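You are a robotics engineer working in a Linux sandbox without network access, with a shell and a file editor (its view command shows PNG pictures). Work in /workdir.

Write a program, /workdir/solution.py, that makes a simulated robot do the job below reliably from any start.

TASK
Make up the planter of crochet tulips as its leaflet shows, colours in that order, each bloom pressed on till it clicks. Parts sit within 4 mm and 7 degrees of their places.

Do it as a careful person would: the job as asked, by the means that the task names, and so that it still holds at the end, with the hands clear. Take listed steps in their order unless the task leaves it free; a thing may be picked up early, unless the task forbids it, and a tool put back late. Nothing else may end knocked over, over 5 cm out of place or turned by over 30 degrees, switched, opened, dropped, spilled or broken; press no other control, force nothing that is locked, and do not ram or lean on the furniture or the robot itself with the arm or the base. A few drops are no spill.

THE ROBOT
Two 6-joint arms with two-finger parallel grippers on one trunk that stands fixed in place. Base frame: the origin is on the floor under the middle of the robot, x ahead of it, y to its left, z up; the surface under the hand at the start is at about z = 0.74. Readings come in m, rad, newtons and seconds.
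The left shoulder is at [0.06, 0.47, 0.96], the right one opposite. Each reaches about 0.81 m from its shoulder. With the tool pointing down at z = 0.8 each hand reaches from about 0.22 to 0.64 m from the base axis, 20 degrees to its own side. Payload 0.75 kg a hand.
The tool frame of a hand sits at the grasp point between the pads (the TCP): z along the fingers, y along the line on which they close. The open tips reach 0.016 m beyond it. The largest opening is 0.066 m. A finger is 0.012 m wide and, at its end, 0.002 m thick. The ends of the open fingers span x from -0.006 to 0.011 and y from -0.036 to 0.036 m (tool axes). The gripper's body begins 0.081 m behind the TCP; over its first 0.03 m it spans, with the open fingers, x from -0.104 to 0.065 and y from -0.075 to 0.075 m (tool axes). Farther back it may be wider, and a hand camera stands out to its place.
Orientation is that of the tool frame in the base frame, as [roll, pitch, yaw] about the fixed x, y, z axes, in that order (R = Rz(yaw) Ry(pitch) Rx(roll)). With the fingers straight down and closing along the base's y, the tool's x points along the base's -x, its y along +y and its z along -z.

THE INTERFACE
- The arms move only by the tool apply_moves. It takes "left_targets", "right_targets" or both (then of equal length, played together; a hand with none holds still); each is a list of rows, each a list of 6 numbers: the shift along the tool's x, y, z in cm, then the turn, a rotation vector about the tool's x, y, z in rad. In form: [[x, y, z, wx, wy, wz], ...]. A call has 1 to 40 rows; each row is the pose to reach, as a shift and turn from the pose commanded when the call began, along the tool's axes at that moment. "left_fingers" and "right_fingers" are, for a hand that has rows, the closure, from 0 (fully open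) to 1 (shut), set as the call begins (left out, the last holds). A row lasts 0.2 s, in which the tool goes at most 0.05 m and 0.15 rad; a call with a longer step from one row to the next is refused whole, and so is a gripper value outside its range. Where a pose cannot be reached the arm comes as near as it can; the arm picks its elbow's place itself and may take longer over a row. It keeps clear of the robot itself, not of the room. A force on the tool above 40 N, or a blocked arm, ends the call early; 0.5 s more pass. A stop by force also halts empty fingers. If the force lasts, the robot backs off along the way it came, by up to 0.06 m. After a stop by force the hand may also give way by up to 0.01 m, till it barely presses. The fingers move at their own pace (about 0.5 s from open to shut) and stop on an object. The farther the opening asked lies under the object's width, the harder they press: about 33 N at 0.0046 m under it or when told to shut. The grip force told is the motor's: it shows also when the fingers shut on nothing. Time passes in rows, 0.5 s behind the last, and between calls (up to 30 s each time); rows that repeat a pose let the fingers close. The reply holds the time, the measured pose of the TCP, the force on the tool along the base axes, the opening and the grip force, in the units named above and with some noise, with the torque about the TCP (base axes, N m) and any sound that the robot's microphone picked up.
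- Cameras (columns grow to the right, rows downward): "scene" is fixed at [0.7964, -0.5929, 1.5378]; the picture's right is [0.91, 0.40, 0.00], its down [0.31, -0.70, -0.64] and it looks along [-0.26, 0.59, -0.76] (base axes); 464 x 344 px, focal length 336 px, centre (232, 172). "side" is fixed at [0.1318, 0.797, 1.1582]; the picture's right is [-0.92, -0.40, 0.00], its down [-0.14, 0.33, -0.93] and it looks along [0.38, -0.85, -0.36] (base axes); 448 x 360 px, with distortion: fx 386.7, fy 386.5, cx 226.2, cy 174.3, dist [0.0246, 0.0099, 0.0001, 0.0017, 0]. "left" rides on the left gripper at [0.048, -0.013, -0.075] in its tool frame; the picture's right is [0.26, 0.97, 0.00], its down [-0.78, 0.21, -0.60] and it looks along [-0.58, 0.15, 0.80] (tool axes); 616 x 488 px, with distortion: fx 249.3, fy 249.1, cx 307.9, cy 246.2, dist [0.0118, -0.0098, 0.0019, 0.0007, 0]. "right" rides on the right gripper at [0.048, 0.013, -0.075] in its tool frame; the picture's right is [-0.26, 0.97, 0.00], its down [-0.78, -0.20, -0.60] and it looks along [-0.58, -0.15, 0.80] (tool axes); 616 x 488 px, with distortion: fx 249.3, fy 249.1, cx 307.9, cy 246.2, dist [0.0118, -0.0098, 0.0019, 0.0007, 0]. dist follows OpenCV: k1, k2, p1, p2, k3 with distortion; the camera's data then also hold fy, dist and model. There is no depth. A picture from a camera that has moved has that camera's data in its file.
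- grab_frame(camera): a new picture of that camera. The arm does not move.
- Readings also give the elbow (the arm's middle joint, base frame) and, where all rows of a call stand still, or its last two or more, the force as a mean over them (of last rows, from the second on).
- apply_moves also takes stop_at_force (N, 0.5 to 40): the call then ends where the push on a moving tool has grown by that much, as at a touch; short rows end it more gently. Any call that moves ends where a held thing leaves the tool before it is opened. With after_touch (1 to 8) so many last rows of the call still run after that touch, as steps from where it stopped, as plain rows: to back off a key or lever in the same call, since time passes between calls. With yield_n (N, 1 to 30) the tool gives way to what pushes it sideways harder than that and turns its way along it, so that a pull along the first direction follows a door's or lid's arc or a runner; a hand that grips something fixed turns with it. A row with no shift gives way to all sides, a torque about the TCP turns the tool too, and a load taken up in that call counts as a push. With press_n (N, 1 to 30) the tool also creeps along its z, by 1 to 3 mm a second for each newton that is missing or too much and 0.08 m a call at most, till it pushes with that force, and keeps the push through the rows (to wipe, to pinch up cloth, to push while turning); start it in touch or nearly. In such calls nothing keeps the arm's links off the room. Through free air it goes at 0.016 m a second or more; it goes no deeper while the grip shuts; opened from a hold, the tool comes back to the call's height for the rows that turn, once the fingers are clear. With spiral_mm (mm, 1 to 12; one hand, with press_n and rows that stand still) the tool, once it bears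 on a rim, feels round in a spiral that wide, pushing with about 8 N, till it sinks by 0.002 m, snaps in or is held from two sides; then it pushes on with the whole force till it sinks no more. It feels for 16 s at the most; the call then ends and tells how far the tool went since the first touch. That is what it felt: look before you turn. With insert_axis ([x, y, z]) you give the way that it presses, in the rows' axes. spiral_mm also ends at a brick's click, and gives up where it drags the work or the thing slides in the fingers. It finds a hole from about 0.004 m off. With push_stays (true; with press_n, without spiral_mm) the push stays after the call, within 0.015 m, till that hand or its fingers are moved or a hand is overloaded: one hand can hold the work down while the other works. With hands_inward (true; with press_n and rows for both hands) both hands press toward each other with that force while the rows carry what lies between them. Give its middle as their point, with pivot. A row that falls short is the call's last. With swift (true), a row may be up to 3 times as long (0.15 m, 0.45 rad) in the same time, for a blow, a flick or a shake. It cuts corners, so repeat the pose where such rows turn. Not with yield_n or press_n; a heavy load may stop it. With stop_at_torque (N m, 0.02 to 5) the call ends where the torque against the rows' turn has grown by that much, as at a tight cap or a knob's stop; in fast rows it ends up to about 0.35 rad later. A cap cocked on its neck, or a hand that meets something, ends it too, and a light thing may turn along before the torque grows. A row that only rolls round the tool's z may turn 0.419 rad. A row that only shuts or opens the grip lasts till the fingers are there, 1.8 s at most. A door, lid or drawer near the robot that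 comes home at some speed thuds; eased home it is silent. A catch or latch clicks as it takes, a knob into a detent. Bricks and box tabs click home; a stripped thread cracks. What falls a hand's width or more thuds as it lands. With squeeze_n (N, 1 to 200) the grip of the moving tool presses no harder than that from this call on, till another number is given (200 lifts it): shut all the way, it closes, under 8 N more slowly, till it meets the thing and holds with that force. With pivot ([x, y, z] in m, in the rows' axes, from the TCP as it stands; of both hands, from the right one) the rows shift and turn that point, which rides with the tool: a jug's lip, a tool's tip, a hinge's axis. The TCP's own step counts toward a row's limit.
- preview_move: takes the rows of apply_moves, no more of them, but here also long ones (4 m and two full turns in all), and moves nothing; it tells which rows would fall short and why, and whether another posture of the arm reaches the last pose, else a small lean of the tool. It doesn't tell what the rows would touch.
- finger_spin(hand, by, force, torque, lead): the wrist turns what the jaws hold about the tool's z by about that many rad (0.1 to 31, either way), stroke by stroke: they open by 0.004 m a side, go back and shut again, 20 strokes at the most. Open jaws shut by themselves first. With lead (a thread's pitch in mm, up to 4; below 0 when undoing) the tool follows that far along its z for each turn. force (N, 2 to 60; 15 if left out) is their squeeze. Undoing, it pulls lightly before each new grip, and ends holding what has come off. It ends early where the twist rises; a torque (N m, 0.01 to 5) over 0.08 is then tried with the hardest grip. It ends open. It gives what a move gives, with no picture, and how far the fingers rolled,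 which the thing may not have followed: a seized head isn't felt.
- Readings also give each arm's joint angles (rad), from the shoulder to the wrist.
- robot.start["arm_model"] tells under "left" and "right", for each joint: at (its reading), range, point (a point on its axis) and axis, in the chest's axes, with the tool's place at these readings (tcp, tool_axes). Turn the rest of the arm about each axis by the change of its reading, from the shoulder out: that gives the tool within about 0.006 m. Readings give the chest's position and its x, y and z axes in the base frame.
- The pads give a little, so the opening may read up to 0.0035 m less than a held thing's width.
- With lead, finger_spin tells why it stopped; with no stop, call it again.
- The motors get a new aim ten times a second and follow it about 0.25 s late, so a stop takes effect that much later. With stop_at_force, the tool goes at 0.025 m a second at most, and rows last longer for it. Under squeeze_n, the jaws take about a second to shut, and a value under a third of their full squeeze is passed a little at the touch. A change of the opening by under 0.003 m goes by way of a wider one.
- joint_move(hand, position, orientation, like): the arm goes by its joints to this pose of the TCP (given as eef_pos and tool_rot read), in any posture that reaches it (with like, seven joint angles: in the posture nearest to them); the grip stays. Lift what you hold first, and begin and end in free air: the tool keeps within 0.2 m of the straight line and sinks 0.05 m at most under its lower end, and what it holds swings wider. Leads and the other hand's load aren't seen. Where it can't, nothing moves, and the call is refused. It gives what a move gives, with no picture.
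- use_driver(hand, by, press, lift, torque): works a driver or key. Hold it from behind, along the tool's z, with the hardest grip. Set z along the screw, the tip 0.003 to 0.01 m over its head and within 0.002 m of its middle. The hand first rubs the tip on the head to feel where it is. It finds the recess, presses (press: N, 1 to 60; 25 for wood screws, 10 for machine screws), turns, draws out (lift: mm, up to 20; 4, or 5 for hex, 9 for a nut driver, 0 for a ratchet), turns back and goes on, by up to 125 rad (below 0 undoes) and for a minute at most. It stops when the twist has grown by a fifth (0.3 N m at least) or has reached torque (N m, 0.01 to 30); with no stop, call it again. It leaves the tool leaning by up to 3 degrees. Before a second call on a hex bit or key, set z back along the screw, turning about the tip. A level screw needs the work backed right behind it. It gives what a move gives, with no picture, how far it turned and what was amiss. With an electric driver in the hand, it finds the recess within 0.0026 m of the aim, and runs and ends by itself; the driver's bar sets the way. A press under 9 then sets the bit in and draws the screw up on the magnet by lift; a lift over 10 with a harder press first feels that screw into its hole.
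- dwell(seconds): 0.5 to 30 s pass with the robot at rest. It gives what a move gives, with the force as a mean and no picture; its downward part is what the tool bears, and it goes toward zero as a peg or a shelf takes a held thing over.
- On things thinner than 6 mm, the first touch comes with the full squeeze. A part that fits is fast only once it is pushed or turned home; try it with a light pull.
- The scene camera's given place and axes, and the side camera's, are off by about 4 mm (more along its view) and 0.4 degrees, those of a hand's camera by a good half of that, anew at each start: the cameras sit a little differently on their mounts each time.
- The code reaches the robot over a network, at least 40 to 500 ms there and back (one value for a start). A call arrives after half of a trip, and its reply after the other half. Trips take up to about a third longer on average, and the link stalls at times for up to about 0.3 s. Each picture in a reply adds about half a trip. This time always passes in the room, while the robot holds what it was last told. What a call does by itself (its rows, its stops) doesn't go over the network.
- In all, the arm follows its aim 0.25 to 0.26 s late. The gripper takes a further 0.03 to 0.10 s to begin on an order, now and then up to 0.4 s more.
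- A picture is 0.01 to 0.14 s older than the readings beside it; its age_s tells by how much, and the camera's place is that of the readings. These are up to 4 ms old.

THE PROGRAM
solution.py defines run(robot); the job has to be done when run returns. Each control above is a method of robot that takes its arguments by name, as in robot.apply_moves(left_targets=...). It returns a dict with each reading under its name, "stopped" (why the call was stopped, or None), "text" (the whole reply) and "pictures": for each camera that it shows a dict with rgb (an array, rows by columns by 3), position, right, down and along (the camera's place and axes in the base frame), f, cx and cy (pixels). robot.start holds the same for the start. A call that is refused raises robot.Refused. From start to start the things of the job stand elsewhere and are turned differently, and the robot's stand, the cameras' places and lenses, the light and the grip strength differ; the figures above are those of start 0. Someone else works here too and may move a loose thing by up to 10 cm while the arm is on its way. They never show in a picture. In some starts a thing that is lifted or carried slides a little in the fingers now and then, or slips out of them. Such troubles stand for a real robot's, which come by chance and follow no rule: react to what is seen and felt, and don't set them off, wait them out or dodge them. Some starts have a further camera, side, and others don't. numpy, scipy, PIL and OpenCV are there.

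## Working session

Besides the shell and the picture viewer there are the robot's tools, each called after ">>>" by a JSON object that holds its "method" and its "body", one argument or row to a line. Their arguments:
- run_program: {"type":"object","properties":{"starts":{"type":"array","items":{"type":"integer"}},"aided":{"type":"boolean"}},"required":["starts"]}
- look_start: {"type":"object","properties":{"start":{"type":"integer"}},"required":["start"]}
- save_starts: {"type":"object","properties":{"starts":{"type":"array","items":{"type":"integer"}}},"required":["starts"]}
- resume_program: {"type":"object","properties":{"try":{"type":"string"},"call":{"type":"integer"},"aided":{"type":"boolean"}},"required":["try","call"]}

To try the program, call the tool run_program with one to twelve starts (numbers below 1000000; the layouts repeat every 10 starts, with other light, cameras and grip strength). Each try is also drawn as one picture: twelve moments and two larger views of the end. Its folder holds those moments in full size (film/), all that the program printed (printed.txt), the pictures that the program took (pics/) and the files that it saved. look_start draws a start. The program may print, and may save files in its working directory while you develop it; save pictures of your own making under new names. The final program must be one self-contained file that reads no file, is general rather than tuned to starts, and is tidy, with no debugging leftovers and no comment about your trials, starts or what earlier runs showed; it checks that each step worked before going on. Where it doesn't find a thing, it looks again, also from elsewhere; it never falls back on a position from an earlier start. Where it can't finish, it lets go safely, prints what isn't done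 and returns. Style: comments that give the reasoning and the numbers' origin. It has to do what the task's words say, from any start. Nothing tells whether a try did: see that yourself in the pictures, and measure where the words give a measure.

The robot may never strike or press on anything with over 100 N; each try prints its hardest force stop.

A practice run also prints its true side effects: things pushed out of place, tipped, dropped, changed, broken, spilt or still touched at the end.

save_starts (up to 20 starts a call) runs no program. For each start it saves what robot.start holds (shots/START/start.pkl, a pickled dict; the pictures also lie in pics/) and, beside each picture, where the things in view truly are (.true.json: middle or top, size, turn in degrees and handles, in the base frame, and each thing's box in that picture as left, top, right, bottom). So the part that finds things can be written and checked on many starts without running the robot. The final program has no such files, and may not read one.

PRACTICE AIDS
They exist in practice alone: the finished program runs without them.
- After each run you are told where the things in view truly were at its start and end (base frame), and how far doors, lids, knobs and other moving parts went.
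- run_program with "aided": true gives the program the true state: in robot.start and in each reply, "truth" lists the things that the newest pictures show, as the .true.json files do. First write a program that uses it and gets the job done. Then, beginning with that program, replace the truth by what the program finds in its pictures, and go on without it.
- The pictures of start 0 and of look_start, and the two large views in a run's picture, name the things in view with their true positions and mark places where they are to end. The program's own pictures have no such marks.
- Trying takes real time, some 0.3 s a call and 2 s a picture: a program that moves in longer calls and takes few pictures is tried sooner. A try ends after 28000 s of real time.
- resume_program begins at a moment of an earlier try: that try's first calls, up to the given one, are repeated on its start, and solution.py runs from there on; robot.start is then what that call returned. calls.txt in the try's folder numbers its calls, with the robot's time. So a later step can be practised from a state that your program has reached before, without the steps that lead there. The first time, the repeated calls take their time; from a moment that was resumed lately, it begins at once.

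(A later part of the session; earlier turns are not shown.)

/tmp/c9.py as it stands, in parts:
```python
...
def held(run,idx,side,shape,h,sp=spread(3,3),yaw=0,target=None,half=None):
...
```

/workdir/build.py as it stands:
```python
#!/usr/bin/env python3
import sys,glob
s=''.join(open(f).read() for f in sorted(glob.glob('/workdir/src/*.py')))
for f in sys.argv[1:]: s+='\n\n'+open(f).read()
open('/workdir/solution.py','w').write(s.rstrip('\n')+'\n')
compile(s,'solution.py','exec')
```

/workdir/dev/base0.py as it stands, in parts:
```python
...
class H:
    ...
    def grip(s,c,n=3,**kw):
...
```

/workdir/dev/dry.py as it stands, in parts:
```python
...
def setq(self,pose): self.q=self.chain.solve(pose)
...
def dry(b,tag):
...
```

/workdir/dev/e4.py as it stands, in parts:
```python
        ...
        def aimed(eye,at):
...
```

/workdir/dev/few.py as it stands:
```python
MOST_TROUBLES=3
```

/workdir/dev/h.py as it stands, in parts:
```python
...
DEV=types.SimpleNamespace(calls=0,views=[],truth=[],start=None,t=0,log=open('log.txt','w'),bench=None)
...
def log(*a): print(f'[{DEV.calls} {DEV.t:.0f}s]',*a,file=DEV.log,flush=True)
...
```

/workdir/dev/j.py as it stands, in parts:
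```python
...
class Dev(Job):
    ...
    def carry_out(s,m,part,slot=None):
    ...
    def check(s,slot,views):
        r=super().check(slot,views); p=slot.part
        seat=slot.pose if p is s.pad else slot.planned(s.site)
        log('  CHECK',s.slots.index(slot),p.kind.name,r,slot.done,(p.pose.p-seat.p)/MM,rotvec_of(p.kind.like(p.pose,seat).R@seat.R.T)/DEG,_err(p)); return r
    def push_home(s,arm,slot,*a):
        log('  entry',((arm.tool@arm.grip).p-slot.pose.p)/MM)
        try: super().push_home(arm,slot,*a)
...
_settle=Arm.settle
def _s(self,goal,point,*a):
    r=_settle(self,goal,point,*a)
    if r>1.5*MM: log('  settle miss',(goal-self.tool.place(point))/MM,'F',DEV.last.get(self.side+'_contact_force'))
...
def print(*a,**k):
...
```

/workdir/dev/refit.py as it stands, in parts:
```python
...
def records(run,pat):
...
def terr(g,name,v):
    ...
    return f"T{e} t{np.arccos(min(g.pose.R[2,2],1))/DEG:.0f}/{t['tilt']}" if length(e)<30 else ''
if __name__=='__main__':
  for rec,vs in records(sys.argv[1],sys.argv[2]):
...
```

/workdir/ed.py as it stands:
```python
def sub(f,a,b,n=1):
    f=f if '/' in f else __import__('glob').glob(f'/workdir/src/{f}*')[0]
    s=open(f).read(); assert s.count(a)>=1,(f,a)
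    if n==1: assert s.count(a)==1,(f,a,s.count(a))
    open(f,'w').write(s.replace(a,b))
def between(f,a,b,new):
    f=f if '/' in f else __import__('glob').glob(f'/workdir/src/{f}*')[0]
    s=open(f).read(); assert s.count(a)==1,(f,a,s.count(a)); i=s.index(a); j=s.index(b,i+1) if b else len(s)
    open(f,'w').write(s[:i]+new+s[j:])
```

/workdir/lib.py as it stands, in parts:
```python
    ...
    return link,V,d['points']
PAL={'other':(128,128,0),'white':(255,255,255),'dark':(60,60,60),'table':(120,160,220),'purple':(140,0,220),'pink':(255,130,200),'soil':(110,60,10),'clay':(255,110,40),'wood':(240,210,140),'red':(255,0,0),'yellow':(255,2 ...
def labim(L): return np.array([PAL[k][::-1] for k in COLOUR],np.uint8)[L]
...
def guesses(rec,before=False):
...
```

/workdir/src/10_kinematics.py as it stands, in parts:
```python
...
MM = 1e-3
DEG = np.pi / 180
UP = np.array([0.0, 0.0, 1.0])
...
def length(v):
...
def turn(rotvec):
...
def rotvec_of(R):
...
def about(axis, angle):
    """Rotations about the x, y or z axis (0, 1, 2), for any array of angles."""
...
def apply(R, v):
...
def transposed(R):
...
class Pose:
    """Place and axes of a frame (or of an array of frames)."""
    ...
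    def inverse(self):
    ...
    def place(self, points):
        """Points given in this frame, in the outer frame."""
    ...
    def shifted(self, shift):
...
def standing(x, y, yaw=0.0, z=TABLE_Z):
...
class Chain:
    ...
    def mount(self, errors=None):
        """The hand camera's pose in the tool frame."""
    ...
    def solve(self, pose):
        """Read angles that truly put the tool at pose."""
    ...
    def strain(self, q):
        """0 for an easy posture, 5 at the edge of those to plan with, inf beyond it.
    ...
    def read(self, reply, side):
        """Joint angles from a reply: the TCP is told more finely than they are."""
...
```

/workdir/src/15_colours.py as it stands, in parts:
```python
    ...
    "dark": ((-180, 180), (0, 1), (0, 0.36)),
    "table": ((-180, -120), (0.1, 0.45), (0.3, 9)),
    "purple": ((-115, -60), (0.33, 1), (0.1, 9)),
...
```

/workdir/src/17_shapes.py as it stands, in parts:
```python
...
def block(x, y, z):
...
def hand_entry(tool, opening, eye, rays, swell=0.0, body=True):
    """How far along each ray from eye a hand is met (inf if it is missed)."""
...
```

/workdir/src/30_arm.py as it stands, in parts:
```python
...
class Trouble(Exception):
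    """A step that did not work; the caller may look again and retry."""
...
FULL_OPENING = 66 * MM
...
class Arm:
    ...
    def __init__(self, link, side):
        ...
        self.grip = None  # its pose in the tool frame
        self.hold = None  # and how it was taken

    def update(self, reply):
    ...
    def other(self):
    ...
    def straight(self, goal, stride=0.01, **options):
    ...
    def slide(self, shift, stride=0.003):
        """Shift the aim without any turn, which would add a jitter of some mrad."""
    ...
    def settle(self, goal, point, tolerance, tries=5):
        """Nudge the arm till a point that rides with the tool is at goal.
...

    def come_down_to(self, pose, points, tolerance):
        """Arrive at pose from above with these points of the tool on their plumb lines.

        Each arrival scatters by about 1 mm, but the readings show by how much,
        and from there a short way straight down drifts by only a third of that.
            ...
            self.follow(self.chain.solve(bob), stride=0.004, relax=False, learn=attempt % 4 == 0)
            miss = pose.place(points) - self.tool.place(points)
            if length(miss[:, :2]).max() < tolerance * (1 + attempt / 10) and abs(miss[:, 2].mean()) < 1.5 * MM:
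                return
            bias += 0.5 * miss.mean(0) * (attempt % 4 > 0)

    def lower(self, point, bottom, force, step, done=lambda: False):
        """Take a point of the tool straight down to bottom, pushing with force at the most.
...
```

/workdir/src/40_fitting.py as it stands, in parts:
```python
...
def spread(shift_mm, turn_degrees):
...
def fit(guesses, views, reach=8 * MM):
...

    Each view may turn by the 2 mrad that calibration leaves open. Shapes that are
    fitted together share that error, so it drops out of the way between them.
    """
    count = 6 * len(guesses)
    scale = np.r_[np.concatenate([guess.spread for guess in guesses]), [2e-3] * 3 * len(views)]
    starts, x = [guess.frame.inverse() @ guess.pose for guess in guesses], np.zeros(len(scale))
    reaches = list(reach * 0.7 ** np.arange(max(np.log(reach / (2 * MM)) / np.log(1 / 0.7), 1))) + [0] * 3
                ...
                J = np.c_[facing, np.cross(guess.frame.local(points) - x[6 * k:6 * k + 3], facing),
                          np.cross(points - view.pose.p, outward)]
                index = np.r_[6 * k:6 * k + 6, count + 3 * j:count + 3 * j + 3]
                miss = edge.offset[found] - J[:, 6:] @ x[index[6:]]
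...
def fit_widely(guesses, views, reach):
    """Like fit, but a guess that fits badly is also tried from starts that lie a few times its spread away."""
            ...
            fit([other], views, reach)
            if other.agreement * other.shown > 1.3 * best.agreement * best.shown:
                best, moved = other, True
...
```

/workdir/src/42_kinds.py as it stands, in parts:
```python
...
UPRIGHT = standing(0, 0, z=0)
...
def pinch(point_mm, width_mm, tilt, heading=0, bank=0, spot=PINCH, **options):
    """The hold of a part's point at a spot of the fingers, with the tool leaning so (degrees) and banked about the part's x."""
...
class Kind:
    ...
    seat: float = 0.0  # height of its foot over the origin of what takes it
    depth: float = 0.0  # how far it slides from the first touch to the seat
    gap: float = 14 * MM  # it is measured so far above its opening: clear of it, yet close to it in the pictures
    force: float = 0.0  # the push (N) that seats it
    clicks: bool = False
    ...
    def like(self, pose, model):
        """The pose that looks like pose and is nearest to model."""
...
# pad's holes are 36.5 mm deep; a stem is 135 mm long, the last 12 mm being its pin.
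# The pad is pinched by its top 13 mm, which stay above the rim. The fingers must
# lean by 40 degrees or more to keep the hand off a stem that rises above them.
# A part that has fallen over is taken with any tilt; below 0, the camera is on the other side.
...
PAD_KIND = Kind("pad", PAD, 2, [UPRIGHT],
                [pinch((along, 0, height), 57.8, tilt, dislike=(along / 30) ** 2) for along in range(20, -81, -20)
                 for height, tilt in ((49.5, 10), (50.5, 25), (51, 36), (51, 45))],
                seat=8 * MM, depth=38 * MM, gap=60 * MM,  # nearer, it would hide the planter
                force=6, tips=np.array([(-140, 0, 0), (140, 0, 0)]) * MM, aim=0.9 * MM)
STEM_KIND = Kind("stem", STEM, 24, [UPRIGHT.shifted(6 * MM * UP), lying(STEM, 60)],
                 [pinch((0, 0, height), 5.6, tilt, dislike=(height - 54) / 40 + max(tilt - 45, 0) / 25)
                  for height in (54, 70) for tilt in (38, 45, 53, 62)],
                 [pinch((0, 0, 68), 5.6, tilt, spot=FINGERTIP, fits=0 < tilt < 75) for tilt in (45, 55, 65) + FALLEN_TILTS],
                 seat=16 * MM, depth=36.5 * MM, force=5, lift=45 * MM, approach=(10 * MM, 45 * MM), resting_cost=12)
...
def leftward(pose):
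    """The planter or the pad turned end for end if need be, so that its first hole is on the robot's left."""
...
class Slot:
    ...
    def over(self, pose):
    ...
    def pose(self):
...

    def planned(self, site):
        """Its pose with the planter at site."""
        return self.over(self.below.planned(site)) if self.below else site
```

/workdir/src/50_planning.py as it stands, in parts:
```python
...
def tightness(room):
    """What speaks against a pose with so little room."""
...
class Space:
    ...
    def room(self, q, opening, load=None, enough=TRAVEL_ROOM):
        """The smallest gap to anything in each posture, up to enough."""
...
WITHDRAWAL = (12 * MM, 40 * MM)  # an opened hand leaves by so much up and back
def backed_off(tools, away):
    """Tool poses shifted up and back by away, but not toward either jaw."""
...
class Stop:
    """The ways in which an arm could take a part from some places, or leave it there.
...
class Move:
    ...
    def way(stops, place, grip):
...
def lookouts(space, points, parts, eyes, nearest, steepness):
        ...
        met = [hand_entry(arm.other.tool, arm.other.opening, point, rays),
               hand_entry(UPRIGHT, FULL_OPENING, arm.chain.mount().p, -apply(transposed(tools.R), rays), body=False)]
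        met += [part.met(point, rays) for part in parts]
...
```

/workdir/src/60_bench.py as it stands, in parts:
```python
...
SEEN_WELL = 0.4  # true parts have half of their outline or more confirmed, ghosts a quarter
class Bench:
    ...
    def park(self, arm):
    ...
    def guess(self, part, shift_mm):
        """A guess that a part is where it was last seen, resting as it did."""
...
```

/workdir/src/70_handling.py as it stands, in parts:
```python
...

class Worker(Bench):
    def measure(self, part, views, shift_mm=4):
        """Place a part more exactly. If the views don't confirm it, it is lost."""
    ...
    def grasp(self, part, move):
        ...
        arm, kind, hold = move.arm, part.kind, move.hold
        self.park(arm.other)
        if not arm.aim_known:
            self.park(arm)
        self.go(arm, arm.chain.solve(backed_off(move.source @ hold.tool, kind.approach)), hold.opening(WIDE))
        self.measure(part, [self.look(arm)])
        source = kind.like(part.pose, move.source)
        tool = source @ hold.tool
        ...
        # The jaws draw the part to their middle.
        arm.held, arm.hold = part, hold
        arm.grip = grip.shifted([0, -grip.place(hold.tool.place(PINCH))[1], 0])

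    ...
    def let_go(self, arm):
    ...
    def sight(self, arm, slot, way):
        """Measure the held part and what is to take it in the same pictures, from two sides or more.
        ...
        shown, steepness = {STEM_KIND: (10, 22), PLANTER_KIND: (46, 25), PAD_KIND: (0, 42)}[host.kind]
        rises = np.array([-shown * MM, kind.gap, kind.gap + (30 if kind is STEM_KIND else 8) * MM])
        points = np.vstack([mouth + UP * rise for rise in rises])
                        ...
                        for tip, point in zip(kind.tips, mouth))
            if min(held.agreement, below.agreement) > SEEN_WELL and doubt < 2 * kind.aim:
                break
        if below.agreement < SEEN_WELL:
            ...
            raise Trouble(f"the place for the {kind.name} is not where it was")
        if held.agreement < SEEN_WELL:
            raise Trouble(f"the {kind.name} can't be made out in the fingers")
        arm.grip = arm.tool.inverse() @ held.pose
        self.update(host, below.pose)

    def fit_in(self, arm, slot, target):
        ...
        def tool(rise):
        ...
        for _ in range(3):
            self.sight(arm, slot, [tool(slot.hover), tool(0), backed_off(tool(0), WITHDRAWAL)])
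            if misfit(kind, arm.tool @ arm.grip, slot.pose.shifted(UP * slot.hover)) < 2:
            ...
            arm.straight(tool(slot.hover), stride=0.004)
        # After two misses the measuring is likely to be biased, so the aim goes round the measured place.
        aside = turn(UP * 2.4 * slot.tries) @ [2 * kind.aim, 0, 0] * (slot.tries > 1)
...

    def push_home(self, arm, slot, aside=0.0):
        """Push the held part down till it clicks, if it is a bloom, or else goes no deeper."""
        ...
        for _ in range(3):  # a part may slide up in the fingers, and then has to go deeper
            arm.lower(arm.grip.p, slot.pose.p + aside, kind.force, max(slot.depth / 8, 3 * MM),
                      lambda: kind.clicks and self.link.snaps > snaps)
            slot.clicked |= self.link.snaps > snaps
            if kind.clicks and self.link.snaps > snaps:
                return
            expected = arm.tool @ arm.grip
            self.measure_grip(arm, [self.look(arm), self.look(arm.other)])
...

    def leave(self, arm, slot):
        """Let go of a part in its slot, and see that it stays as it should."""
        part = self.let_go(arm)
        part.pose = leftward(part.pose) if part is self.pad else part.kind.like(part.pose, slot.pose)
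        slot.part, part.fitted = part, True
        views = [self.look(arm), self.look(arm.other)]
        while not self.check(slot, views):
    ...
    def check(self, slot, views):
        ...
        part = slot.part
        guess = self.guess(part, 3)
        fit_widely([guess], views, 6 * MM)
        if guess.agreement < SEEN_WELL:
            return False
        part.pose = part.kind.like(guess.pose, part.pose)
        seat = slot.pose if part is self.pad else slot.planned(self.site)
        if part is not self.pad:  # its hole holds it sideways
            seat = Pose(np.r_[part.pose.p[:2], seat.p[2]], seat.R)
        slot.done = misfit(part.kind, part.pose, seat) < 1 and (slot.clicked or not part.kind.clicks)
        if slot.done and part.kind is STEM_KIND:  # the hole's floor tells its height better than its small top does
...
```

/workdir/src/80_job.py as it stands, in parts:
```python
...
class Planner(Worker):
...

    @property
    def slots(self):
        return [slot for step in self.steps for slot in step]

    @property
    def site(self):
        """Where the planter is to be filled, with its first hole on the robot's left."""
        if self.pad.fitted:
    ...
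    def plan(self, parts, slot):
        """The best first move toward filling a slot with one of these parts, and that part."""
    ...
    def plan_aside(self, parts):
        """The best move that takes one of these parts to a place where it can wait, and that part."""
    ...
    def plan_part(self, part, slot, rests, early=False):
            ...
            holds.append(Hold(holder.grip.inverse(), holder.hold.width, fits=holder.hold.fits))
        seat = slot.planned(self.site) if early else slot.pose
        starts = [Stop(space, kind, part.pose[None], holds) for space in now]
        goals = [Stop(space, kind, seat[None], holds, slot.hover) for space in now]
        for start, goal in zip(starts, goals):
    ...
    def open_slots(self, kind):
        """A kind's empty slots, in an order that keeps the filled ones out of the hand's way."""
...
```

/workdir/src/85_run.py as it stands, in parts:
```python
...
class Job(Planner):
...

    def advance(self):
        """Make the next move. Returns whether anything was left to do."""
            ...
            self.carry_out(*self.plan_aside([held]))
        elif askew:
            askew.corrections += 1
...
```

View /workdir/v/m.png

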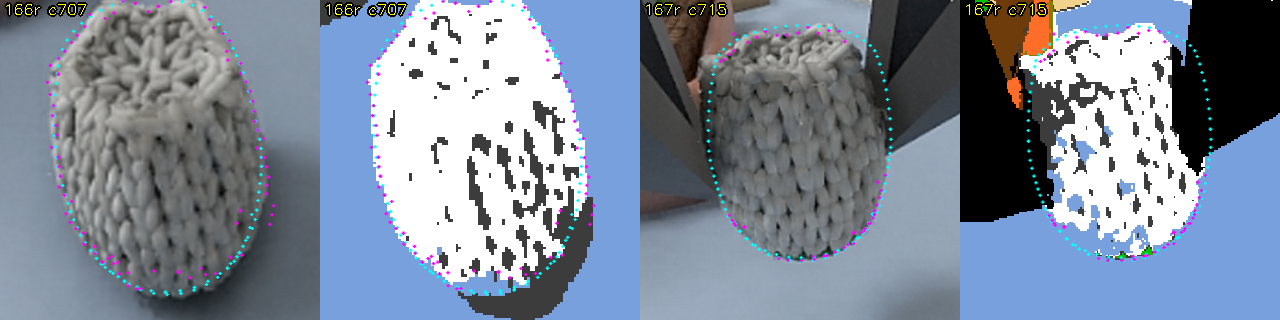

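```bash
cd /workdir; export OMP_NUM_THREADS=1 OPENBLAS_NUM_THREADS=1
cat > dev/refstat.py <<'E'
# statistics of refits against truth: held minus below (sight), own-view grip against the next sight
exec(open('/workdir/dev/refit.py').read().split("if __name__")[0])
import collections
S=collections.defaultdict(list)
def te(g,name,v):
    s=terr(g,name,v); return np.array(s[2:s.index(']')].split(),float) if s else None
for run in sys.argv[1:]:
    own=None
    for rec,vs in records(run,'.'):
        G=guesses(rec,True); fit_widely(G,vs,5*MM); E=[te(g,r[0],vs[-1]) for g,r in zip(G,rec)]; n=rec[0][0]; n=n if n.isupper() or n=='white' else 'bloom'
        S['agree '+n+str(min(len(vs),2))].append(G[0].agreement)
        if len(G)==2:
            S['agree below '+rec[1][0]].append(G[1].agreement)
            if E[0] is not None and E[1] is not None: S['sight '+n].append(E[0]-E[1])
            if own and own[0]==rec[0][0]:
                v=next(v for v in vs if v.arm is own[2]); tool=v.arm.chain.tool(v.q); S['own '+n].append(((tool@own[1]).p-G[0].pose.p)/MM); own=None
        elif len(vs)==1 and rec[0][3][4]>3.5*DEG: own=(rec[0][0],vs[0].arm.chain.tool(vs[0].q).inverse()@G[0].pose,vs[0].arm)
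for k in sorted(S):
    a=np.array(S[k]); print(k,len(a),*(('mean %.2f min %.2f'%(a.mean(),a.min()),) if a.ndim==1 else ('rms',np.sqrt((a**2).mean(0)),'max',np.abs(a).max(0))))
E
python dev/refstat.py 043_start5 043_start3 043_start7 043_start2 > /tmp/s0.txt 2>&1 &
sleep 8
python - <<'E'
from ed import *
sub('15','''    "table": ((-180, -120)''','''    "shade": ((-180, -120), (0.17, 0.6), (0.1, 0.3)),  # on the table
    "table": ((-180, -120)''')
sub('./lib.py',"'dark':(60,60,60),","'dark':(60,60,60),'shade':(40,60,120),")
sub('40','''    Each view may turn by the 2 mrad that calibration leaves open. Shapes that are
    fitted together share that error, so it drops out of the way between them.
    """
    count = 6 * len(guesses)
    scale = np.r_[np.concatenate([guess.spread for guess in guesses]), [2e-3] * 3 * len(views)]''',
'''    Each view may turn by the 2 mrad that calibration leaves open. Shapes that are
    fitted together share that error, so it drops out of the way between them. Blur
    and shade may also swell each outline by 0.5 mm, so its size tells little of its distance.
    """
    per_view = [2e-3] * 3 + [0.5 * MM] * len(guesses)
    scale = np.r_[np.concatenate([guess.spread for guess in guesses]), per_view * len(views)]''')
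sub('40','''                          np.cross(points - view.pose.p, outward)]
                index = np.r_[6 * k:6 * k + 6, count + 3 * j:count + 3 * j + 3]''',
'''                          np.cross(points - view.pose.p, outward), np.ones(len(points))]
                first = 6 * len(guesses) + len(per_view) * j
                index = np.r_[6 * k:6 * k + 6, first:first + 3, first + 3 + k]''')
sub('40','''            if other.agreement * other.shown > 1.3 * best.agreement * best.shown:''','''            if other.agreement > 0.5 and other.agreement * other.shown > 1.3 * best.agreement * best.shown:''')
E
python dev/refstat.py 043_start5 043_start3 043_start7 043_start2 > /tmp/s1.txt 2>&1; wait; paste -d'\n' /tmp/s0.txt /tmp/s1.txt | awk 'NR%2{printf "%-62s",$0;next}{sub(/^[a-z]+ (below )?[A-Za-z0-9]+ /,"");print}'
```

```text
agree EYELETS1 3 mean 0.80 min 0.78                           3 mean 0.82 min 0.78
agree EYELETS2 5 mean 0.81 min 0.74                           5 mean 0.82 min 0.78
agree LEAVES1 22 mean 0.86 min 0.62                           22 mean 0.87 min 0.64
agree LEAVES2 15 mean 0.81 min 0.65                           15 mean 0.81 min 0.64
agree PAD1 25 mean 0.85 min 0.57                              25 mean 0.88 min 0.60
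agree PAD2 28 mean 0.79 min 0.59                              28 mean 0.81 min 0.63
agree PLANTER1 3 mean 0.95 min 0.90                           3 mean 0.96 min 0.92
agree PLANTER2 3 mean 0.85 min 0.76                           3 mean 0.87 min 0.78
agree STEM1 20 mean 0.81 min 0.57                             20 mean 0.81 min 0.61
agree STEM2 44 mean 0.89 min 0.74                             44 mean 0.89 min 0.71
agree below EYELETS 21 mean 0.86 min 0.80                     21 mean 0.88 min 0.83
agree below PLANTER 12 mean 0.88 min 0.74                     12 mean 0.88 min 0.78
agree below STEM 25 mean 0.85 min 0.75                        25 mean 0.84 min 0.71
agree bloom1 14 mean 0.80 min 0.72                            14 mean 0.81 min 0.73
agree bloom2 11 mean 0.81 min 0.72                            11 mean 0.81 min 0.74
agree white1 4 mean 0.59 min 0.42                             4 mean 0.69 min 0.53
agree white2 12 mean 0.76 min 0.72                            12 mean 0.75 min 0.70
own LEAVES 5 rms [0.6 0.2 0.5] max [0.9 0.4 0.7]              5 rms [0.8 0.3 0.5] max [1.4 0.8 0.6]
own PAD 4 rms [0.6 0.5 0.3] max [0.7 0.7 0.6]                 4 rms [0.6 0.4 0.2] max [0.9 0.8 0.3]
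own STEM 10 rms [1.6 1.4 1.1] max [2.9 2.5 1.6]               10 rms [1.6 1.5 1.1] max [2.7 3.  1.6]
own bloom 3 rms [0.9 0.6 0.8] max [1.  0.9 1.1]               3 rms [1.1 0.8 0.6] max [1.5 1.  0.8]
own white 1 rms [6.5 0.1 1.4] max [6.5 0.1 1.4]               1 rms [2.1 1.3 0.3] max [2.1 1.3 0.3]
sight LEAVES 5 rms [0.6 0.3 1.2] max [1.1 0.5 1.7]            5 rms [0.6 0.4 1.2] max [1.1 0.6 1.7]
sight PAD 12 rms [0.9 1.7 0.6] max [1.9 4.1 1.2]              12 rms [0.5 1.1 1.4] max [0.9 2.  2.3]
sight STEM 21 rms [2.3 0.7 0.9] max [4.2 1.9 1.4]             21 rms [2.1 0.6 0.8] max [4.2 2.  1.5]
sight bloom 8 rms [0.7 0.7 0.4] max [1.  1.4 1.1]             8 rms [0.5 0.8 0.5] max [0.8 1.3 1.2]
```

```bash
cd /workdir; export OMP_NUM_THREADS=1 OPENBLAS_NUM_THREADS=1
python - <<'E'
from ed import *
sub('50','''hand_entry(UPRIGHT, FULL_OPENING, arm.chain.mount().p, -apply(transposed(tools.R), rays), body=False)]''',
 '''hand_entry(UPRIGHT, FULL_OPENING, arm.chain.mount().p, -apply(transposed(tools.R), rays), 4 * MM, body=False)]''')
sub('42','''    def planned(self, site):
        """Its pose with the planter at site."""''','''    @property
    def plumb(self):
        """Its pose if no stem leans."""
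        return self.over(self.below.pose) if self.below.kind is STEM_KIND else self.pose

    def planned(self, site):
        """Its pose with the planter at site."""''')
sub('70','''class Worker(Bench):
''','''# The pad has 1.5 mm of play all round, less than the arm's scatter at its ends. So it is
# tipped: its lowest corner dips in with room to spare and is drawn into the planter's
# corner, and from there the walls guide it. Each row has that corner's place (mm inward
# along and across, and over the rim), then the pad's pitch and roll (degrees).
TIPPING = np.array([(6, 4.5, 8, 2.5, 9), (6, 4.5, -5.5, 2.5, 9), (-2.5, -2, -5.5, 2.5, 9),
                    (-2.5, -2, -6, 2.5, 0), (-2, 0, -12, 2.5, 0), (-2, 0, -14, 0, 0)])
PAD_CORNERS = np.array(block((-145, 145), (-29, 29), (0,))) * MM


def tipping(corner):
    """The pad's poses over its seat as it is tipped in with this corner first."""
    end, side = np.sign(corner[:2])
    R = about(1, end * TIPPING[:, 3] * DEG) @ about(0, -side * TIPPING[:, 4] * DEG)
    return Pose(corner + TIPPING[:, :3] * [-end, -side, 1] * MM + PAD_KIND.depth * UP - apply(R, corner), R)


class Worker(Bench):
''')
sub('70','''        rises = np.array([-shown * MM, kind.gap, kind.gap + (30 if kind is STEM_KIND else 8) * MM])''',
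'''        rises = [-shown * MM, kind.gap, kind.gap + min(0.7 * kind.shape.middle[2], 30 * MM)]''')
sub('70','''            if min(held.agreement, below.agreement) > SEEN_WELL and doubt < 2 * kind.aim:
                break''','''            # The pad hides the planter from its own hand's camera, so it takes a third picture.
            if min(held.agreement, below.agreement) > SEEN_WELL and doubt < 2 * kind.aim and len(views) > 1 + (kind is PAD_KIND):
                break''')
sub('70','''        if held.agreement < SEEN_WELL:
            raise Trouble(f"the {kind.name} can't be made out in the fingers")
        arm.grip = arm.tool.inverse() @ held.pose
''','''        if held.agreement > SEEN_WELL:
            arm.grip = arm.tool.inverse() @ held.pose
''')
between('70','''        # After two misses the measuring''','''    def push_home(''','''        seat = kind.like(slot.pose, target)
        try:
            self.push_home(arm, slot, self.tip_in(arm, slot, seat) if kind is PAD_KIND else self.drop_in(arm, slot, seat))
        finally:
            slot.tries += 1
            rise = arm.held and (arm.tool @ arm.grip).p[2] - seat.p[2]
            # A peg that is well in is left there: pulled out, it could jam and lift what takes it.
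            if arm.held and rise > (6 * MM if kind is PAD_KIND else slot.depth - min(slot.depth / 2, 12 * MM)):
                arm.straight(arm.tool.shifted(UP * (slot.hover - rise)), stride=0.005, learn=False)
                raise Trouble(f"the {kind.name} did not go in")
        self.leave(arm, slot)

    def drop_in(self, arm, slot, seat):
        """Bring the held part's tip into its opening from straight above. Returns how far aside it was aimed."""
        kind = slot.kind
        # After two misses the measuring is likely to be biased, so the aim goes round the measured place.
        aside = turn(UP * 2.4 * slot.tries) @ [2 * kind.aim, 0, 0] * (slot.tries > 1)
        arm.come_down_to(seat.shifted(aside + UP * (slot.depth + 3 * MM)) @ arm.grip.inverse(), arm.grip.p, kind.aim)
        arm.slide(-6 * MM * UP, 2 * MM)
        return aside

    def tip_in(self, arm, slot, seat):
        """Bring the pad into the planter's mouth, by another corner at each try. Returns how far aside it is then."""
        space, ways = self.space(arm), []
        for corner in PAD_CORNERS:
            tools = seat @ tipping(corner) @ arm.grip.inverse()
            q = arm.chain.solve(tools)
            cost = (arm.chain.strain(q) + tightness(space.room(q, arm.opening))).max() + 3 * np.ptp(q, axis=0).max()
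            ways += [(cost, corner, tools)] * bool(np.isfinite(cost))
        if not ways:
            raise Trouble("there is no room to tip the pad in")
        _, corner, tools = sorted(ways, key=lambda way: way[0])[slot.tries % len(ways)]
        for k in range(len(TIPPING)):
            arm.straight(tools[k], stride=0.003 if k else 0.008, relax=False, learn=not k)
            if k < 2:  # nothing is touched yet
                arm.settle(tools[k].place(arm.grip.place(corner)), arm.grip.place(corner), 1 * MM, tries=3)
        return (seat @ tipping(corner)[-1]).p * [1, 1, 0] - seat.p * [1, 1, 0]

''')
sub('70','''        """Let go of a part in its slot, and see that it stays as it should."""
        part = self.let_go(arm)
''','''        """Let go of a part in its slot, and see that it stays as it should."""
        if slot.kind.clicks:
            self.set_plumb(arm, slot)
        part = self.let_go(arm)
''')
sub('70','''    def leave(self, arm, slot):''','''    def set_plumb(self, arm, slot):
        """Bring a bloom over its hole. A stem has some play, and stays leaning as it is left."""
        pose = arm.tool @ arm.grip
        goal = slot.kind.like(Pose(np.r_[slot.plumb.p[:2], pose.p[2]], slot.plumb.R), pose)
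        if length(goal.p - pose.p) > 2 * MM:
            arm.straight(goal @ arm.grip.inverse(), stride=0.003, learn=False)
        arm.settle(goal.p, arm.grip.p, 1 * MM, tries=2)

    def leave(self, arm, slot):''')
sub('70','''        self.park(arm.other)

    def check(''','''        self.park(arm.other)
        if part is self.pad and not slot.done:  # it is best put in anew
            slot.part, part.fitted = None, False
            raise Trouble("the pad does not lie flat")

    def check(''')
sub('70','''        seat = slot.pose if part is self.pad else slot.planned(self.site)
        if part is not self.pad:  # its hole holds it sideways
            seat = Pose(np.r_[part.pose.p[:2], seat.p[2]], seat.R)
''','''        seat = Pose(np.r_[part.pose.p[:2], slot.plumb.p[2]], slot.plumb.R)  # what takes it holds it sideways
''')
between('30','''    def come_down_to(''','''        Each arrival scatters''','''    def come_down_to(self, pose, point, tolerance):
        """Arrive at pose from above with this point of the tool on its plumb line.

''')
sub('30','''            miss = pose.place(points) - self.tool.place(points)
            if length(miss[:, :2]).max() < tolerance * (1 + attempt / 10) and abs(miss[:, 2].mean()) < 1.5 * MM:
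                return
            bias += 0.5 * miss.mean(0) * (attempt % 4 > 0)''','''            miss = pose.place(point) - self.tool.place(point)
            if length(miss[:2]) < tolerance * (1 + attempt / 10) and abs(miss[2]) < 1.5 * MM:
                return
            bias += 0.5 * miss * (attempt % 4 > 0)''')
E
cat dev/dry.py | head -60
```

```text
# kinematic dry run of the whole job on stored worlds:  dry.py N [N...]   (V=1 verbose)
exec(open('/workdir/lib.py').read())
VB=int(os.environ.get('V',0))
def setq(self,pose): self.q=self.chain.solve(pose)
def _follow(self,path,*a,**k): self.q=np.array(path[-1])
Arm.follow=_follow
Arm.settle=lambda self,*a:0
Arm.come_down_to=lambda self,pose,*a:setq(self,pose)
Arm.slide=lambda self,shift,*a:setq(self,self.tool.shifted(shift))
def _lower(self,point,bottom,*a): setq(self,self.tool.shifted(bottom-self.tool.place(point))); self.link.snaps+=1
Arm.lower=_lower
def _fingers(self,o,*a): self.opening=min(o,FULL_OPENING) if o>0 else self.link.width
Arm.fingers=_fingers
Arm.regain_aim=lambda self:setattr(self,'aim_known',True)
def fit(gs,views,reach=0):
    for g in gs: g.agreement=1; g.covariance=np.eye(6)*1e-10
fit_widely=fit
class Dry(Job):
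    def look(self,arm): return types.SimpleNamespace(pose=arm.chain.camera(arm.q))
    def grasp(self,part,move): self.link.width=move.hold.width; super().grasp(part,move)
    def watch(self,arm,points,eyes,*a,**k):
        v=super().watch(arm,points,eyes,*a,**k); m=points.mean(0); d=v.pose.p-m
        if eyes: e=eyes[0]-m; self.out.append('(%d,%d)'%(length(d)*100,abs(wrap(np.arctan2(d[1],d[0])-np.arctan2(e[1],e[0])))/DEG))
        return v
    def carry_out(self,m,part,slot=None):
        if m.arm:
            t=m.target@m.hold.tool
            self.out.append('%s%s:%s%.1f'%(part.kind.name[:2],'' if m.last else '>[%d,%d]'%tuple(m.target.p[:2]*100),m.arm.side[0].upper(),m.cost)+('h%dt%d'%(np.arctan2(t.R[1,2],t.R[0,2])/DEG,np.arccos(-t.R[2,2])/DEG) if VB else ''))
        super().carry_out(m,part,slot)
    def drag(self,m,path):
        self.out.append('DRAG:%s%.1f@%d[%d,%d,%d]'%(m.arm.side[0].upper(),m.cost,m.hold.tool.place(PINCH)[0]*1e3,*(path.p[-1,:2]*100),yaw_of(path[-1])/DEG)); super().drag(m,path)
def make(n):
    link,parts,C=world(n); b=Dry(link.robot); b.link=link; b.arms=list(link.arms.values()); b.clutter=C; b.out=[]
    for a in b.arms: a.aim_known=True
    for p in parts:
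        q=next(x for x in b.parts if x.kind is p.kind and x.lost); q.pose=p.pose; q.lost=False
    C.forget(b.placed()); b.lay_out(list(BLOOMS)); return b
def dry(b,tag):
    t0=time.time(); b.choose_site(); b.out.append('site %s %.0fs'%('stay' if not b.path else '[%d,%d,%d]'%(*(b.path.p[-1,:2]*100),yaw_of(b.path[-1])/DEG),time.time()-t0))
    try:
        for k in range(60):
            if not b.advance(): b.out.append('DONE'); break
    except Trouble as t: b.out.append('!!! '+str(t))
    print(tag,' '.join(b.out),'%.0fs'%(time.time()-t0),flush=True)
if __name__=='__main__':
    for n in map(int,sys.argv[1:]): dry(make(n),n)
```

```bash
cd /workdir; export OMP_NUM_THREADS=1 OPENBLAS_NUM_THREADS=1
python - <<'E'
from ed import *
sub('42','''    depth: float = 0.0  # how far it slides from the first touch to the seat
''','''    depth: float = 0.0  # how far it slides from the first touch to the seat
    drop: float = 0.0  # the last of that way, which it falls by itself
''')
sub('42','''# The pad is pinched by its top 13 mm, which stay above the rim. The fingers must
# lean by 40 degrees or more to keep the hand off a stem that rises above them.''','''# The pad is let go before the fingers meet the rim; a high pinch gets it out again. The
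# fingers must lean by 40 degrees or more to keep the hand off a stem that rises above them.''')
between('42','''                [pinch((along, 0, height), 57.8''','''                force=6, tips''','''                [pinch((along, 0, height), 57.8, tilt, dislike=(along / 30) ** 2 + (height - 42) / 8)
                 for along in range(20, -81, -20) for height, tilt in ((42, 10), (42, 25), (42, 36), (49, 45), (50.5, 25))],
                seat=8 * MM, depth=38 * MM, drop=11 * MM, gap=60 * MM,  # nearer, it would hide the planter
''')
sub('80','''        seat = slot.planned(self.site) if early else slot.pose
''','''        seat = (slot.planned(self.site) if early else slot.pose).shifted(UP * kind.drop)
''')
sub('80','''goals = [Stop(space, kind, seat[None], holds, slot.hover) for space in now]''','''goals = [Stop(space, kind, seat[None], holds, slot.hover - kind.drop) for space in now]''')
between('70','''        seat = kind.like(slot.pose, target)
        try:''','''    def drop_in(''','''        seat = kind.like(slot.pose, target)
        try:
            self.push_home(arm, slot, (self.tip_in if kind is PAD_KIND else self.drop_in)(arm, slot, seat))
        except Trouble as trouble:
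            if not arm.held:
                raise
            print(f"While fitting the {kind.name}: {trouble}.")
        slot.tries += 1
        rise = (arm.tool @ arm.grip).p[2] - seat.p[2]
        # A peg that is well in is left there: pulled out, it could jam and lift what takes it.
        if rise > (kind.drop + 5 * MM if kind is PAD_KIND else slot.depth - min(slot.depth / 2, 12 * MM)):
            arm.misses += 1
            arm.straight(arm.tool.shifted(UP * (slot.hover - rise)), stride=0.005, learn=False)
            raise Trouble(f"the {kind.name} did not go in")
        self.leave(arm, slot)

''')
sub('70','''            raise Trouble("there is no room to tip the pad in")
''','''            return self.drop_in(arm, slot, seat)
''')
sub('70','''            arm.lower(arm.grip.p, slot.pose.p + aside, kind.force''','''            arm.lower(arm.grip.p, slot.pose.p + aside + UP * kind.drop, kind.force''')
sub('70','''            if kind.clicks and self.link.snaps > snaps:
                return
''','''            if kind.clicks and self.link.snaps > snaps:
                return self.set_plumb(arm, slot)
''')
sub('70','''        if slot.kind.clicks:
            self.set_plumb(arm, slot)
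''','')
sub('70','''        arm.held, arm.hold = part, hold
''','''        arm.held, arm.hold, arm.misses = part, hold, 0
''')
sub('70','''self.sight(arm, slot, [tool(slot.hover), tool(0), backed_off(tool(0), WITHDRAWAL)])''','''self.sight(arm, slot, [tool(slot.hover), tool(kind.drop), backed_off(tool(kind.drop), WITHDRAWAL)])''')
sub('30','''        self.hold = None  # and how it was taken
''','''        self.hold = None  # how it was taken
        self.misses = 0  # and how often it has missed its place since
''')
between('85','''    def advance(self):''','''        elif askew:''','''    def go_on_with(self, arm, step):
        """Move the part that a hand still holds after a trouble. One that keeps missing is set down and taken anew."""
        part = arm.held
        aside = self.plan_aside([part])[0]
        for slot in self.open_slots(part.kind):
            if slot in step and not self.path and (arm.misses < 4 or not aside.arm):
                move = self.plan([part], slot)[0]
                if move.arm:
                    return self.carry_out(move, part, slot)
        self.carry_out(aside, part)

    def advance(self):
        """Make the next move. Returns whether anything was left to do."""
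        step = next((step for step in self.steps if not all(slot.settled for slot in step)), [])
        holder = next((arm for arm in self.arms if arm.held), None)
        askew = next((slot for slot in step if slot.part and not slot.settled), None)
        if holder:
            self.go_on_with(holder, step)
''')
sub('dev/j.py','''        seat=slot.pose if p is s.pad else slot.planned(s.site)
''','''        seat=slot.plumb
''')
sub('dev/j.py','''    def push_home(s''','''    def tip_in(s,arm,slot,seat):
        st=arm.straight
        def t(*a,**k):
            st(*a,**k); g=a[0]@arm.grip; h=arm.tool@arm.grip; log('  tip',(h.p-g.p)/MM@seat.R,rotvec_of(h.R@g.R.T)/DEG@seat.R,DEV.last.get(arm.side+'_contact_force'))
        arm.straight=t
        try: return super().tip_in(arm,slot,seat)
        finally: del arm.straight
    def push_home(s''')
sub('dev/dry.py','''    def drag(self,m,path):''','''    def drop_in(self,arm,slot,seat):
        if slot.kind is PAD_KIND: self.out.append('NOTIP')
        return super().drop_in(arm,slot,seat)
    def leave(self,arm,slot): setq(arm,arm.tool); arm.grip=arm.grip@standing(0,0,z=-slot.kind.drop); super().leave(arm,slot)
    def drag(self,m,path):''')
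E
cat dry2.sh; sh dry2.sh 2>&1 | sed 's/([0-9,]*) //g' | cut -c1-330
```

```text
export OMP_NUM_THREADS=1 OPENBLAS_NUM_THREADS=1
timeout 560 python3 dev/dry.py 1 2 3 4 5 > /tmp/o1 2>&1 & timeout 560 python3 dev/dry.py 6 7 8 9 10 > /tmp/o2 2>&1; wait; cat /tmp/o1 /tmp/o2
Traceback (most recent call last):
  File "/workdir/dev/dry.py", line 50, in <module>
    for n in map(int,sys.argv[1:]): dry(make(n),n)
                                    ~~~^^^^^^^^^^^
  File "/workdir/dev/dry.py", line 46, in dry
    if not b.advance(): b.out.append('DONE'); break
           ~~~~~~~~~^^
  File "/workdir/src/85_run.py", line 73, in advance
    self.fill(step)
    ~~~~~~~~~^^^^^^
  File "/workdir/src/85_run.py", line 41, in fill
    return self.carry_out(move, part, slot)
           ~~~~~~~~~~~~~~^^^^^^^^^^^^^^^^^^
  File "/workdir/dev/dry.py", line 29, in carry_out
    super().carry_out(m,part,slot)
    ~~~~~~~~~~~~~~~~~^^^^^^^^^^^^^
  File "/workdir/src/85_run.py", line 17, in carry_out
    self.fit_in(move.arm, slot, move.target)
    ~~~~~~~~~~~^^^^^^^^^^^^^^^^^^^^^^^^^^^^^
  File "/workdir/src/70_handling.py", line 169, in fit_in
    self.push_home(arm, slot, (self.tip_in if kind is PAD_KIND else self.drop_in)(arm, slot, seat))
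                              ~~~~~~~~~~~~~~~~~~~~~~~~~~~~~~~~~~~~~~~~~~~~~~~~~~~^^^^^^^^^^^^^^^^^
  File "/workdir/src/70_handling.py", line 206, in tip_in
    arm.settle(tools[k].place(arm.grip.place(corner)), arm.grip.place(corner), 1 * MM, tries=3)
    ~~~~~~~~~~^^^^^^^^^^^^^^^^^^^^^^^^^^^^^^^^^^^^^^^^^^^^^^^^^^^^^^^^^^^^^^^^^^^^^^^^^^^^^^^^^
TypeError: <lambda>got an unexpected keyword argument 'tries'
Traceback (most recent call last):
  File "/workdir/dev/dry.py", line 50, in <module>
    for n in map(int,sys.argv[1:]): dry(make(n),n)
                                    ~~~^^^^^^^^^^^
  File "/workdir/dev/dry.py", line 46, in dry
    if not b.advance(): b.out.append('DONE'); break
           ~~~~~~~~~^^
  File "/workdir/src/85_run.py", line 73, in advance
    self.fill(step)
    ~~~~~~~~~^^^^^^
  File "/workdir/src/85_run.py", line 41, in fill
    return self.carry_out(move, part, slot)
           ~~~~~~~~~~~~~~^^^^^^^^^^^^^^^^^^
  File "/workdir/dev/dry.py", line 29, in carry_out
    super().carry_out(m,part,slot)
    ~~~~~~~~~~~~~~~~~^^^^^^^^^^^^^
  File "/workdir/src/85_run.py", line 17, in carry_out
    self.fit_in(move.arm, slot, move.target)
    ~~~~~~~~~~~^^^^^^^^^^^^^^^^^^^^^^^^^^^^^
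  File "/workdir/src/70_handling.py", line 169, in fit_in
    self.push_home(arm, slot, (self.tip_in if kind is PAD_KIND else self.drop_in)(arm, slot, seat))
                              ~~~~~~~~~~~~~~~~~~~~~~~~~~~~~~~~~~~~~~~~~~~~~~~~~~~^^^^^^^^^^^^^^^^^
  File "/workdir/src/70_handling.py", line 206, in tip_in
    arm.settle(tools[k].place(arm.grip.place(corner)), arm.grip.place(corner), 1 * MM, tries=3)
    ~~~~~~~~~~^^^^^^^^^^^^^^^^^^^^^^^^^^^^^^^^^^^^^^^^^^^^^^^^^^^^^^^^^^^^^^^^^^^^^^^^^^^^^^^^^
TypeError: <lambda>got an unexpected keyword argument 'tries'
```

```bash
cd /workdir; export OMP_NUM_THREADS=1 OPENBLAS_NUM_THREADS=1
python - <<'E'
from ed import *
sub('70','''        part.pose = leftward(part.pose) if part is self.pad else part.kind.like(part.pose, slot.pose)
''','''        part.pose = leftward(part.pose) if part is self.pad else part.kind.like(part.pose, slot.pose)
        part.pose = part.pose.shifted(-UP * part.kind.drop)
''')
sub('70','''        guess = self.guess(part, 3)
        fit_widely([guess], views, 6 * MM)''','''        guess = self.guess(part, 3)
        guess.spread[2] += part.kind.drop / 2  # it may have stuck on its way down
        fit_widely([guess], views, 6 * MM)''')
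sub('dev/dry.py','''    def leave(self,arm,slot): setq(arm,arm.tool); arm.grip=arm.grip@standing(0,0,z=-slot.kind.drop); super().leave(arm,slot)
''','')
sub('dev/dry.py','Arm.settle=lambda self,*a:0','Arm.settle=lambda self,*a,**k:0')
sub('dev/dry.py','g.agreement=1;','g.agreement=1; g.shown=1;')
sub('dev/j.py','''def _s(self,goal,point,*a):
    r=_settle(self,goal,point,*a)''','''def _s(self,goal,point,*a,**k):
    r=_settle(self,goal,point,*a,**k)''')
E
sh dry2.sh 2>&1 | sed 's/([0-9,]*) //g' | cut -c1-330
```

```text
1 site [56,7,85] 10s pa>[28,4]:L3.8 DRAG:L0.9@19[56,7,85] pa:L1.5 st:L0.1 st:L0.4 st:L0.4 st:L0.5 st:L0.0 le:L2.0 le:L2.0 le:L2.5 le>[32,40]:L5.3 le:L2.2 le>[65,48]:L5.5 le:L2.1 re>[34,-10]:R3.2 re:L0.0 ye:L0.0 pu:L1.3 wh:R0.5 pi:R0.2 to:R0.1 DONE 31s
2 site [38,4,177] 10s pa>[39,-13]:R2.8 re>[37,36]:L4.2 DRAG:L0.0@0[38,4,177] pa:R1.2 st:L0.0 st:L0.4 st:L0.4 st:L0.0 st:L0.5 le:L1.9 le:L2.3 le:L4.0 le>[63,50]:L5.4 le:L2.1 le>[64,16]:L5.4 le:L2.2 re:L0.0 ye:R0.6 pu:R0.6 wh:R0.2 pi:R2.6 to:L1.3 DONE 36s
3 site [40,-1,72] 20s wh>[55,-19]:R3.0 pa>[28,33]:L3.2 to>[20,15]:L6.8 DRAG:L0.1@0[40,-1,72] pa:L1.2 st:L0.0 st:L0.4 st:L0.4 st:L0.0 st:L0.5 le>[44,48]:L5.4 le:L2.4 le:L1.9 le>[39,57]:L5.2 le:L2.1 le>[62,57]:L5.7 le:L2.1 le>[64,49]:L6.7 le:L2.1 re:L0.1 ye:R1.4 pu:R0.0 wh:R0.0 pi:R0.1 to:R0.6 DONE 64s
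4 site [50,10,80] 43s pi>[35,-15]:R3.0 ye>[24,7]:L3.1 DRAG:L0.0@0[50,10,80] re>[25,20]:L7.3 pa:L1.2 st:L0.0 st:L0.4 st:L0.4 st:L0.5 st:L0.0 le:L2.3 le:L2.1 le:L2.2 le:L2.4 le>[65,48]:L5.9 le:L2.1 re:L0.0 ye:L0.0 pu:R1.0 wh:R0.3 pi:R0.1 to:L0.3 DONE 78s
5 site [52,-1,73] 5s pa>[26,6]:R3.4 DRAG:R0.8@-19[52,-1,73] pa:R1.2 st:L0.4 st:L0.5 st:L0.4 st:L0.5 st:L0.0 le:L2.3 le:L2.1 le>[32,10]:L5.6 le:R2.1 le>[62,35]:L5.3 le:L2.2 le>[60,31]:L6.3 le:L2.1 re:R3.0 ye:L0.0 pu:R0.2 wh:R0.0 pi:R0.0 to:R0.2 DONE 32s
6 site [46,-4,67] 5s pi>[23,-9]:R2.9 pa>[28,-37]:R3.6 DRAG:R0.7@0[46,-4,67] pa:R1.2 st:L0.1 st:L0.4 st:L0.4 st:L0.5 st:L0.0 le:L2.0 le:L1.9 le:L3.6 le:L1.9 le>[62,34]:L5.7 le:L2.1 re:R0.6 ye:R0.1 pu:R0.0 wh:R0.0 pi:R0.0 to:L1.2 DONE 28s
7 site [30,-1,75] 8s ye>[33,-32]:R2.8 pa>[36,-40]:R3.6 DRAG:R1.5@-20[30,-1,75] pa:R1.2 st:L0.0 st:L0.4 st:L0.4 st:L0.0 st:L0.5 le:L1.6 le>[34,32]:L5.3 le:L2.2 le>[55,42]:L5.9 le:L2.5 le>[26,20]:L5.7 le:L2.2 le>[62,31]:L9.1 le:L2.2 re:R0.0 ye:R0.0 pu:R0.5 wh:R0.0 pi:R0.0 to>[44,-11]:L7.8 to:R1.1 DONE 52s
8 site [30,-1,81] 32s ye>[34,-31]:R2.8 pi>[53,-35]:R3.3 pa>[59,50]:L3.5 DRAG:R0.7@-20[30,-1,81] pa:L1.2 st:L0.0 st:L0.4 st:L0.4 st:L0.0 st:L0.5 le:L1.4 le:L2.1 le:L4.4 le:L4.6 le:L4.7 re:R0.3 ye:R0.0 pu:L6.6 wh:R0.0 pi:R0.0 to>[44,-11]:L8.6 to:R1.1 DONE 68s
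9 site [30,6,74] 47s pi>[32,-22]:R3.0 pa>[29,47]:L3.3 DRAG:L0.0@0[30,6,74] pa:L1.2 st:L0.0 st:L0.4 st:L0.4 st:L0.0 st:L0.5 le:L1.7 le:L1.8 le:L2.7 le>[58,45]:L5.4 le:L2.2 le>[64,41]:L6.3 le:L2.2 re:R0.7 ye:R0.1 pu:R3.3 wh:R0.0 pi:R0.0 to>[42,11]:L7.4 to:R1.0 DONE 82s
10 site [34,-8,56] 7s ye>[45,-32]:R2.7 wh>[34,-35]:R2.7 pa>[26,18]:L3.5 DRAG:L1.4@40[34,-8,56] pa:L1.3 st:L0.0 st:L0.4 st:L0.4 st:L0.5 st:L0.0 le:L2.6 le:L2.2 le:L2.2 le:L2.8 le>[64,34]:L5.7 le:L2.1 re:R0.0 ye:R0.0 pu:R0.0 wh:R0.0 pi:R0.0 to:R0.3 DONE 44s
```

```bash
cd /workdir; ./build.py dev/h.py dev/j.py dev/few.py
```

```text
(no output)
```

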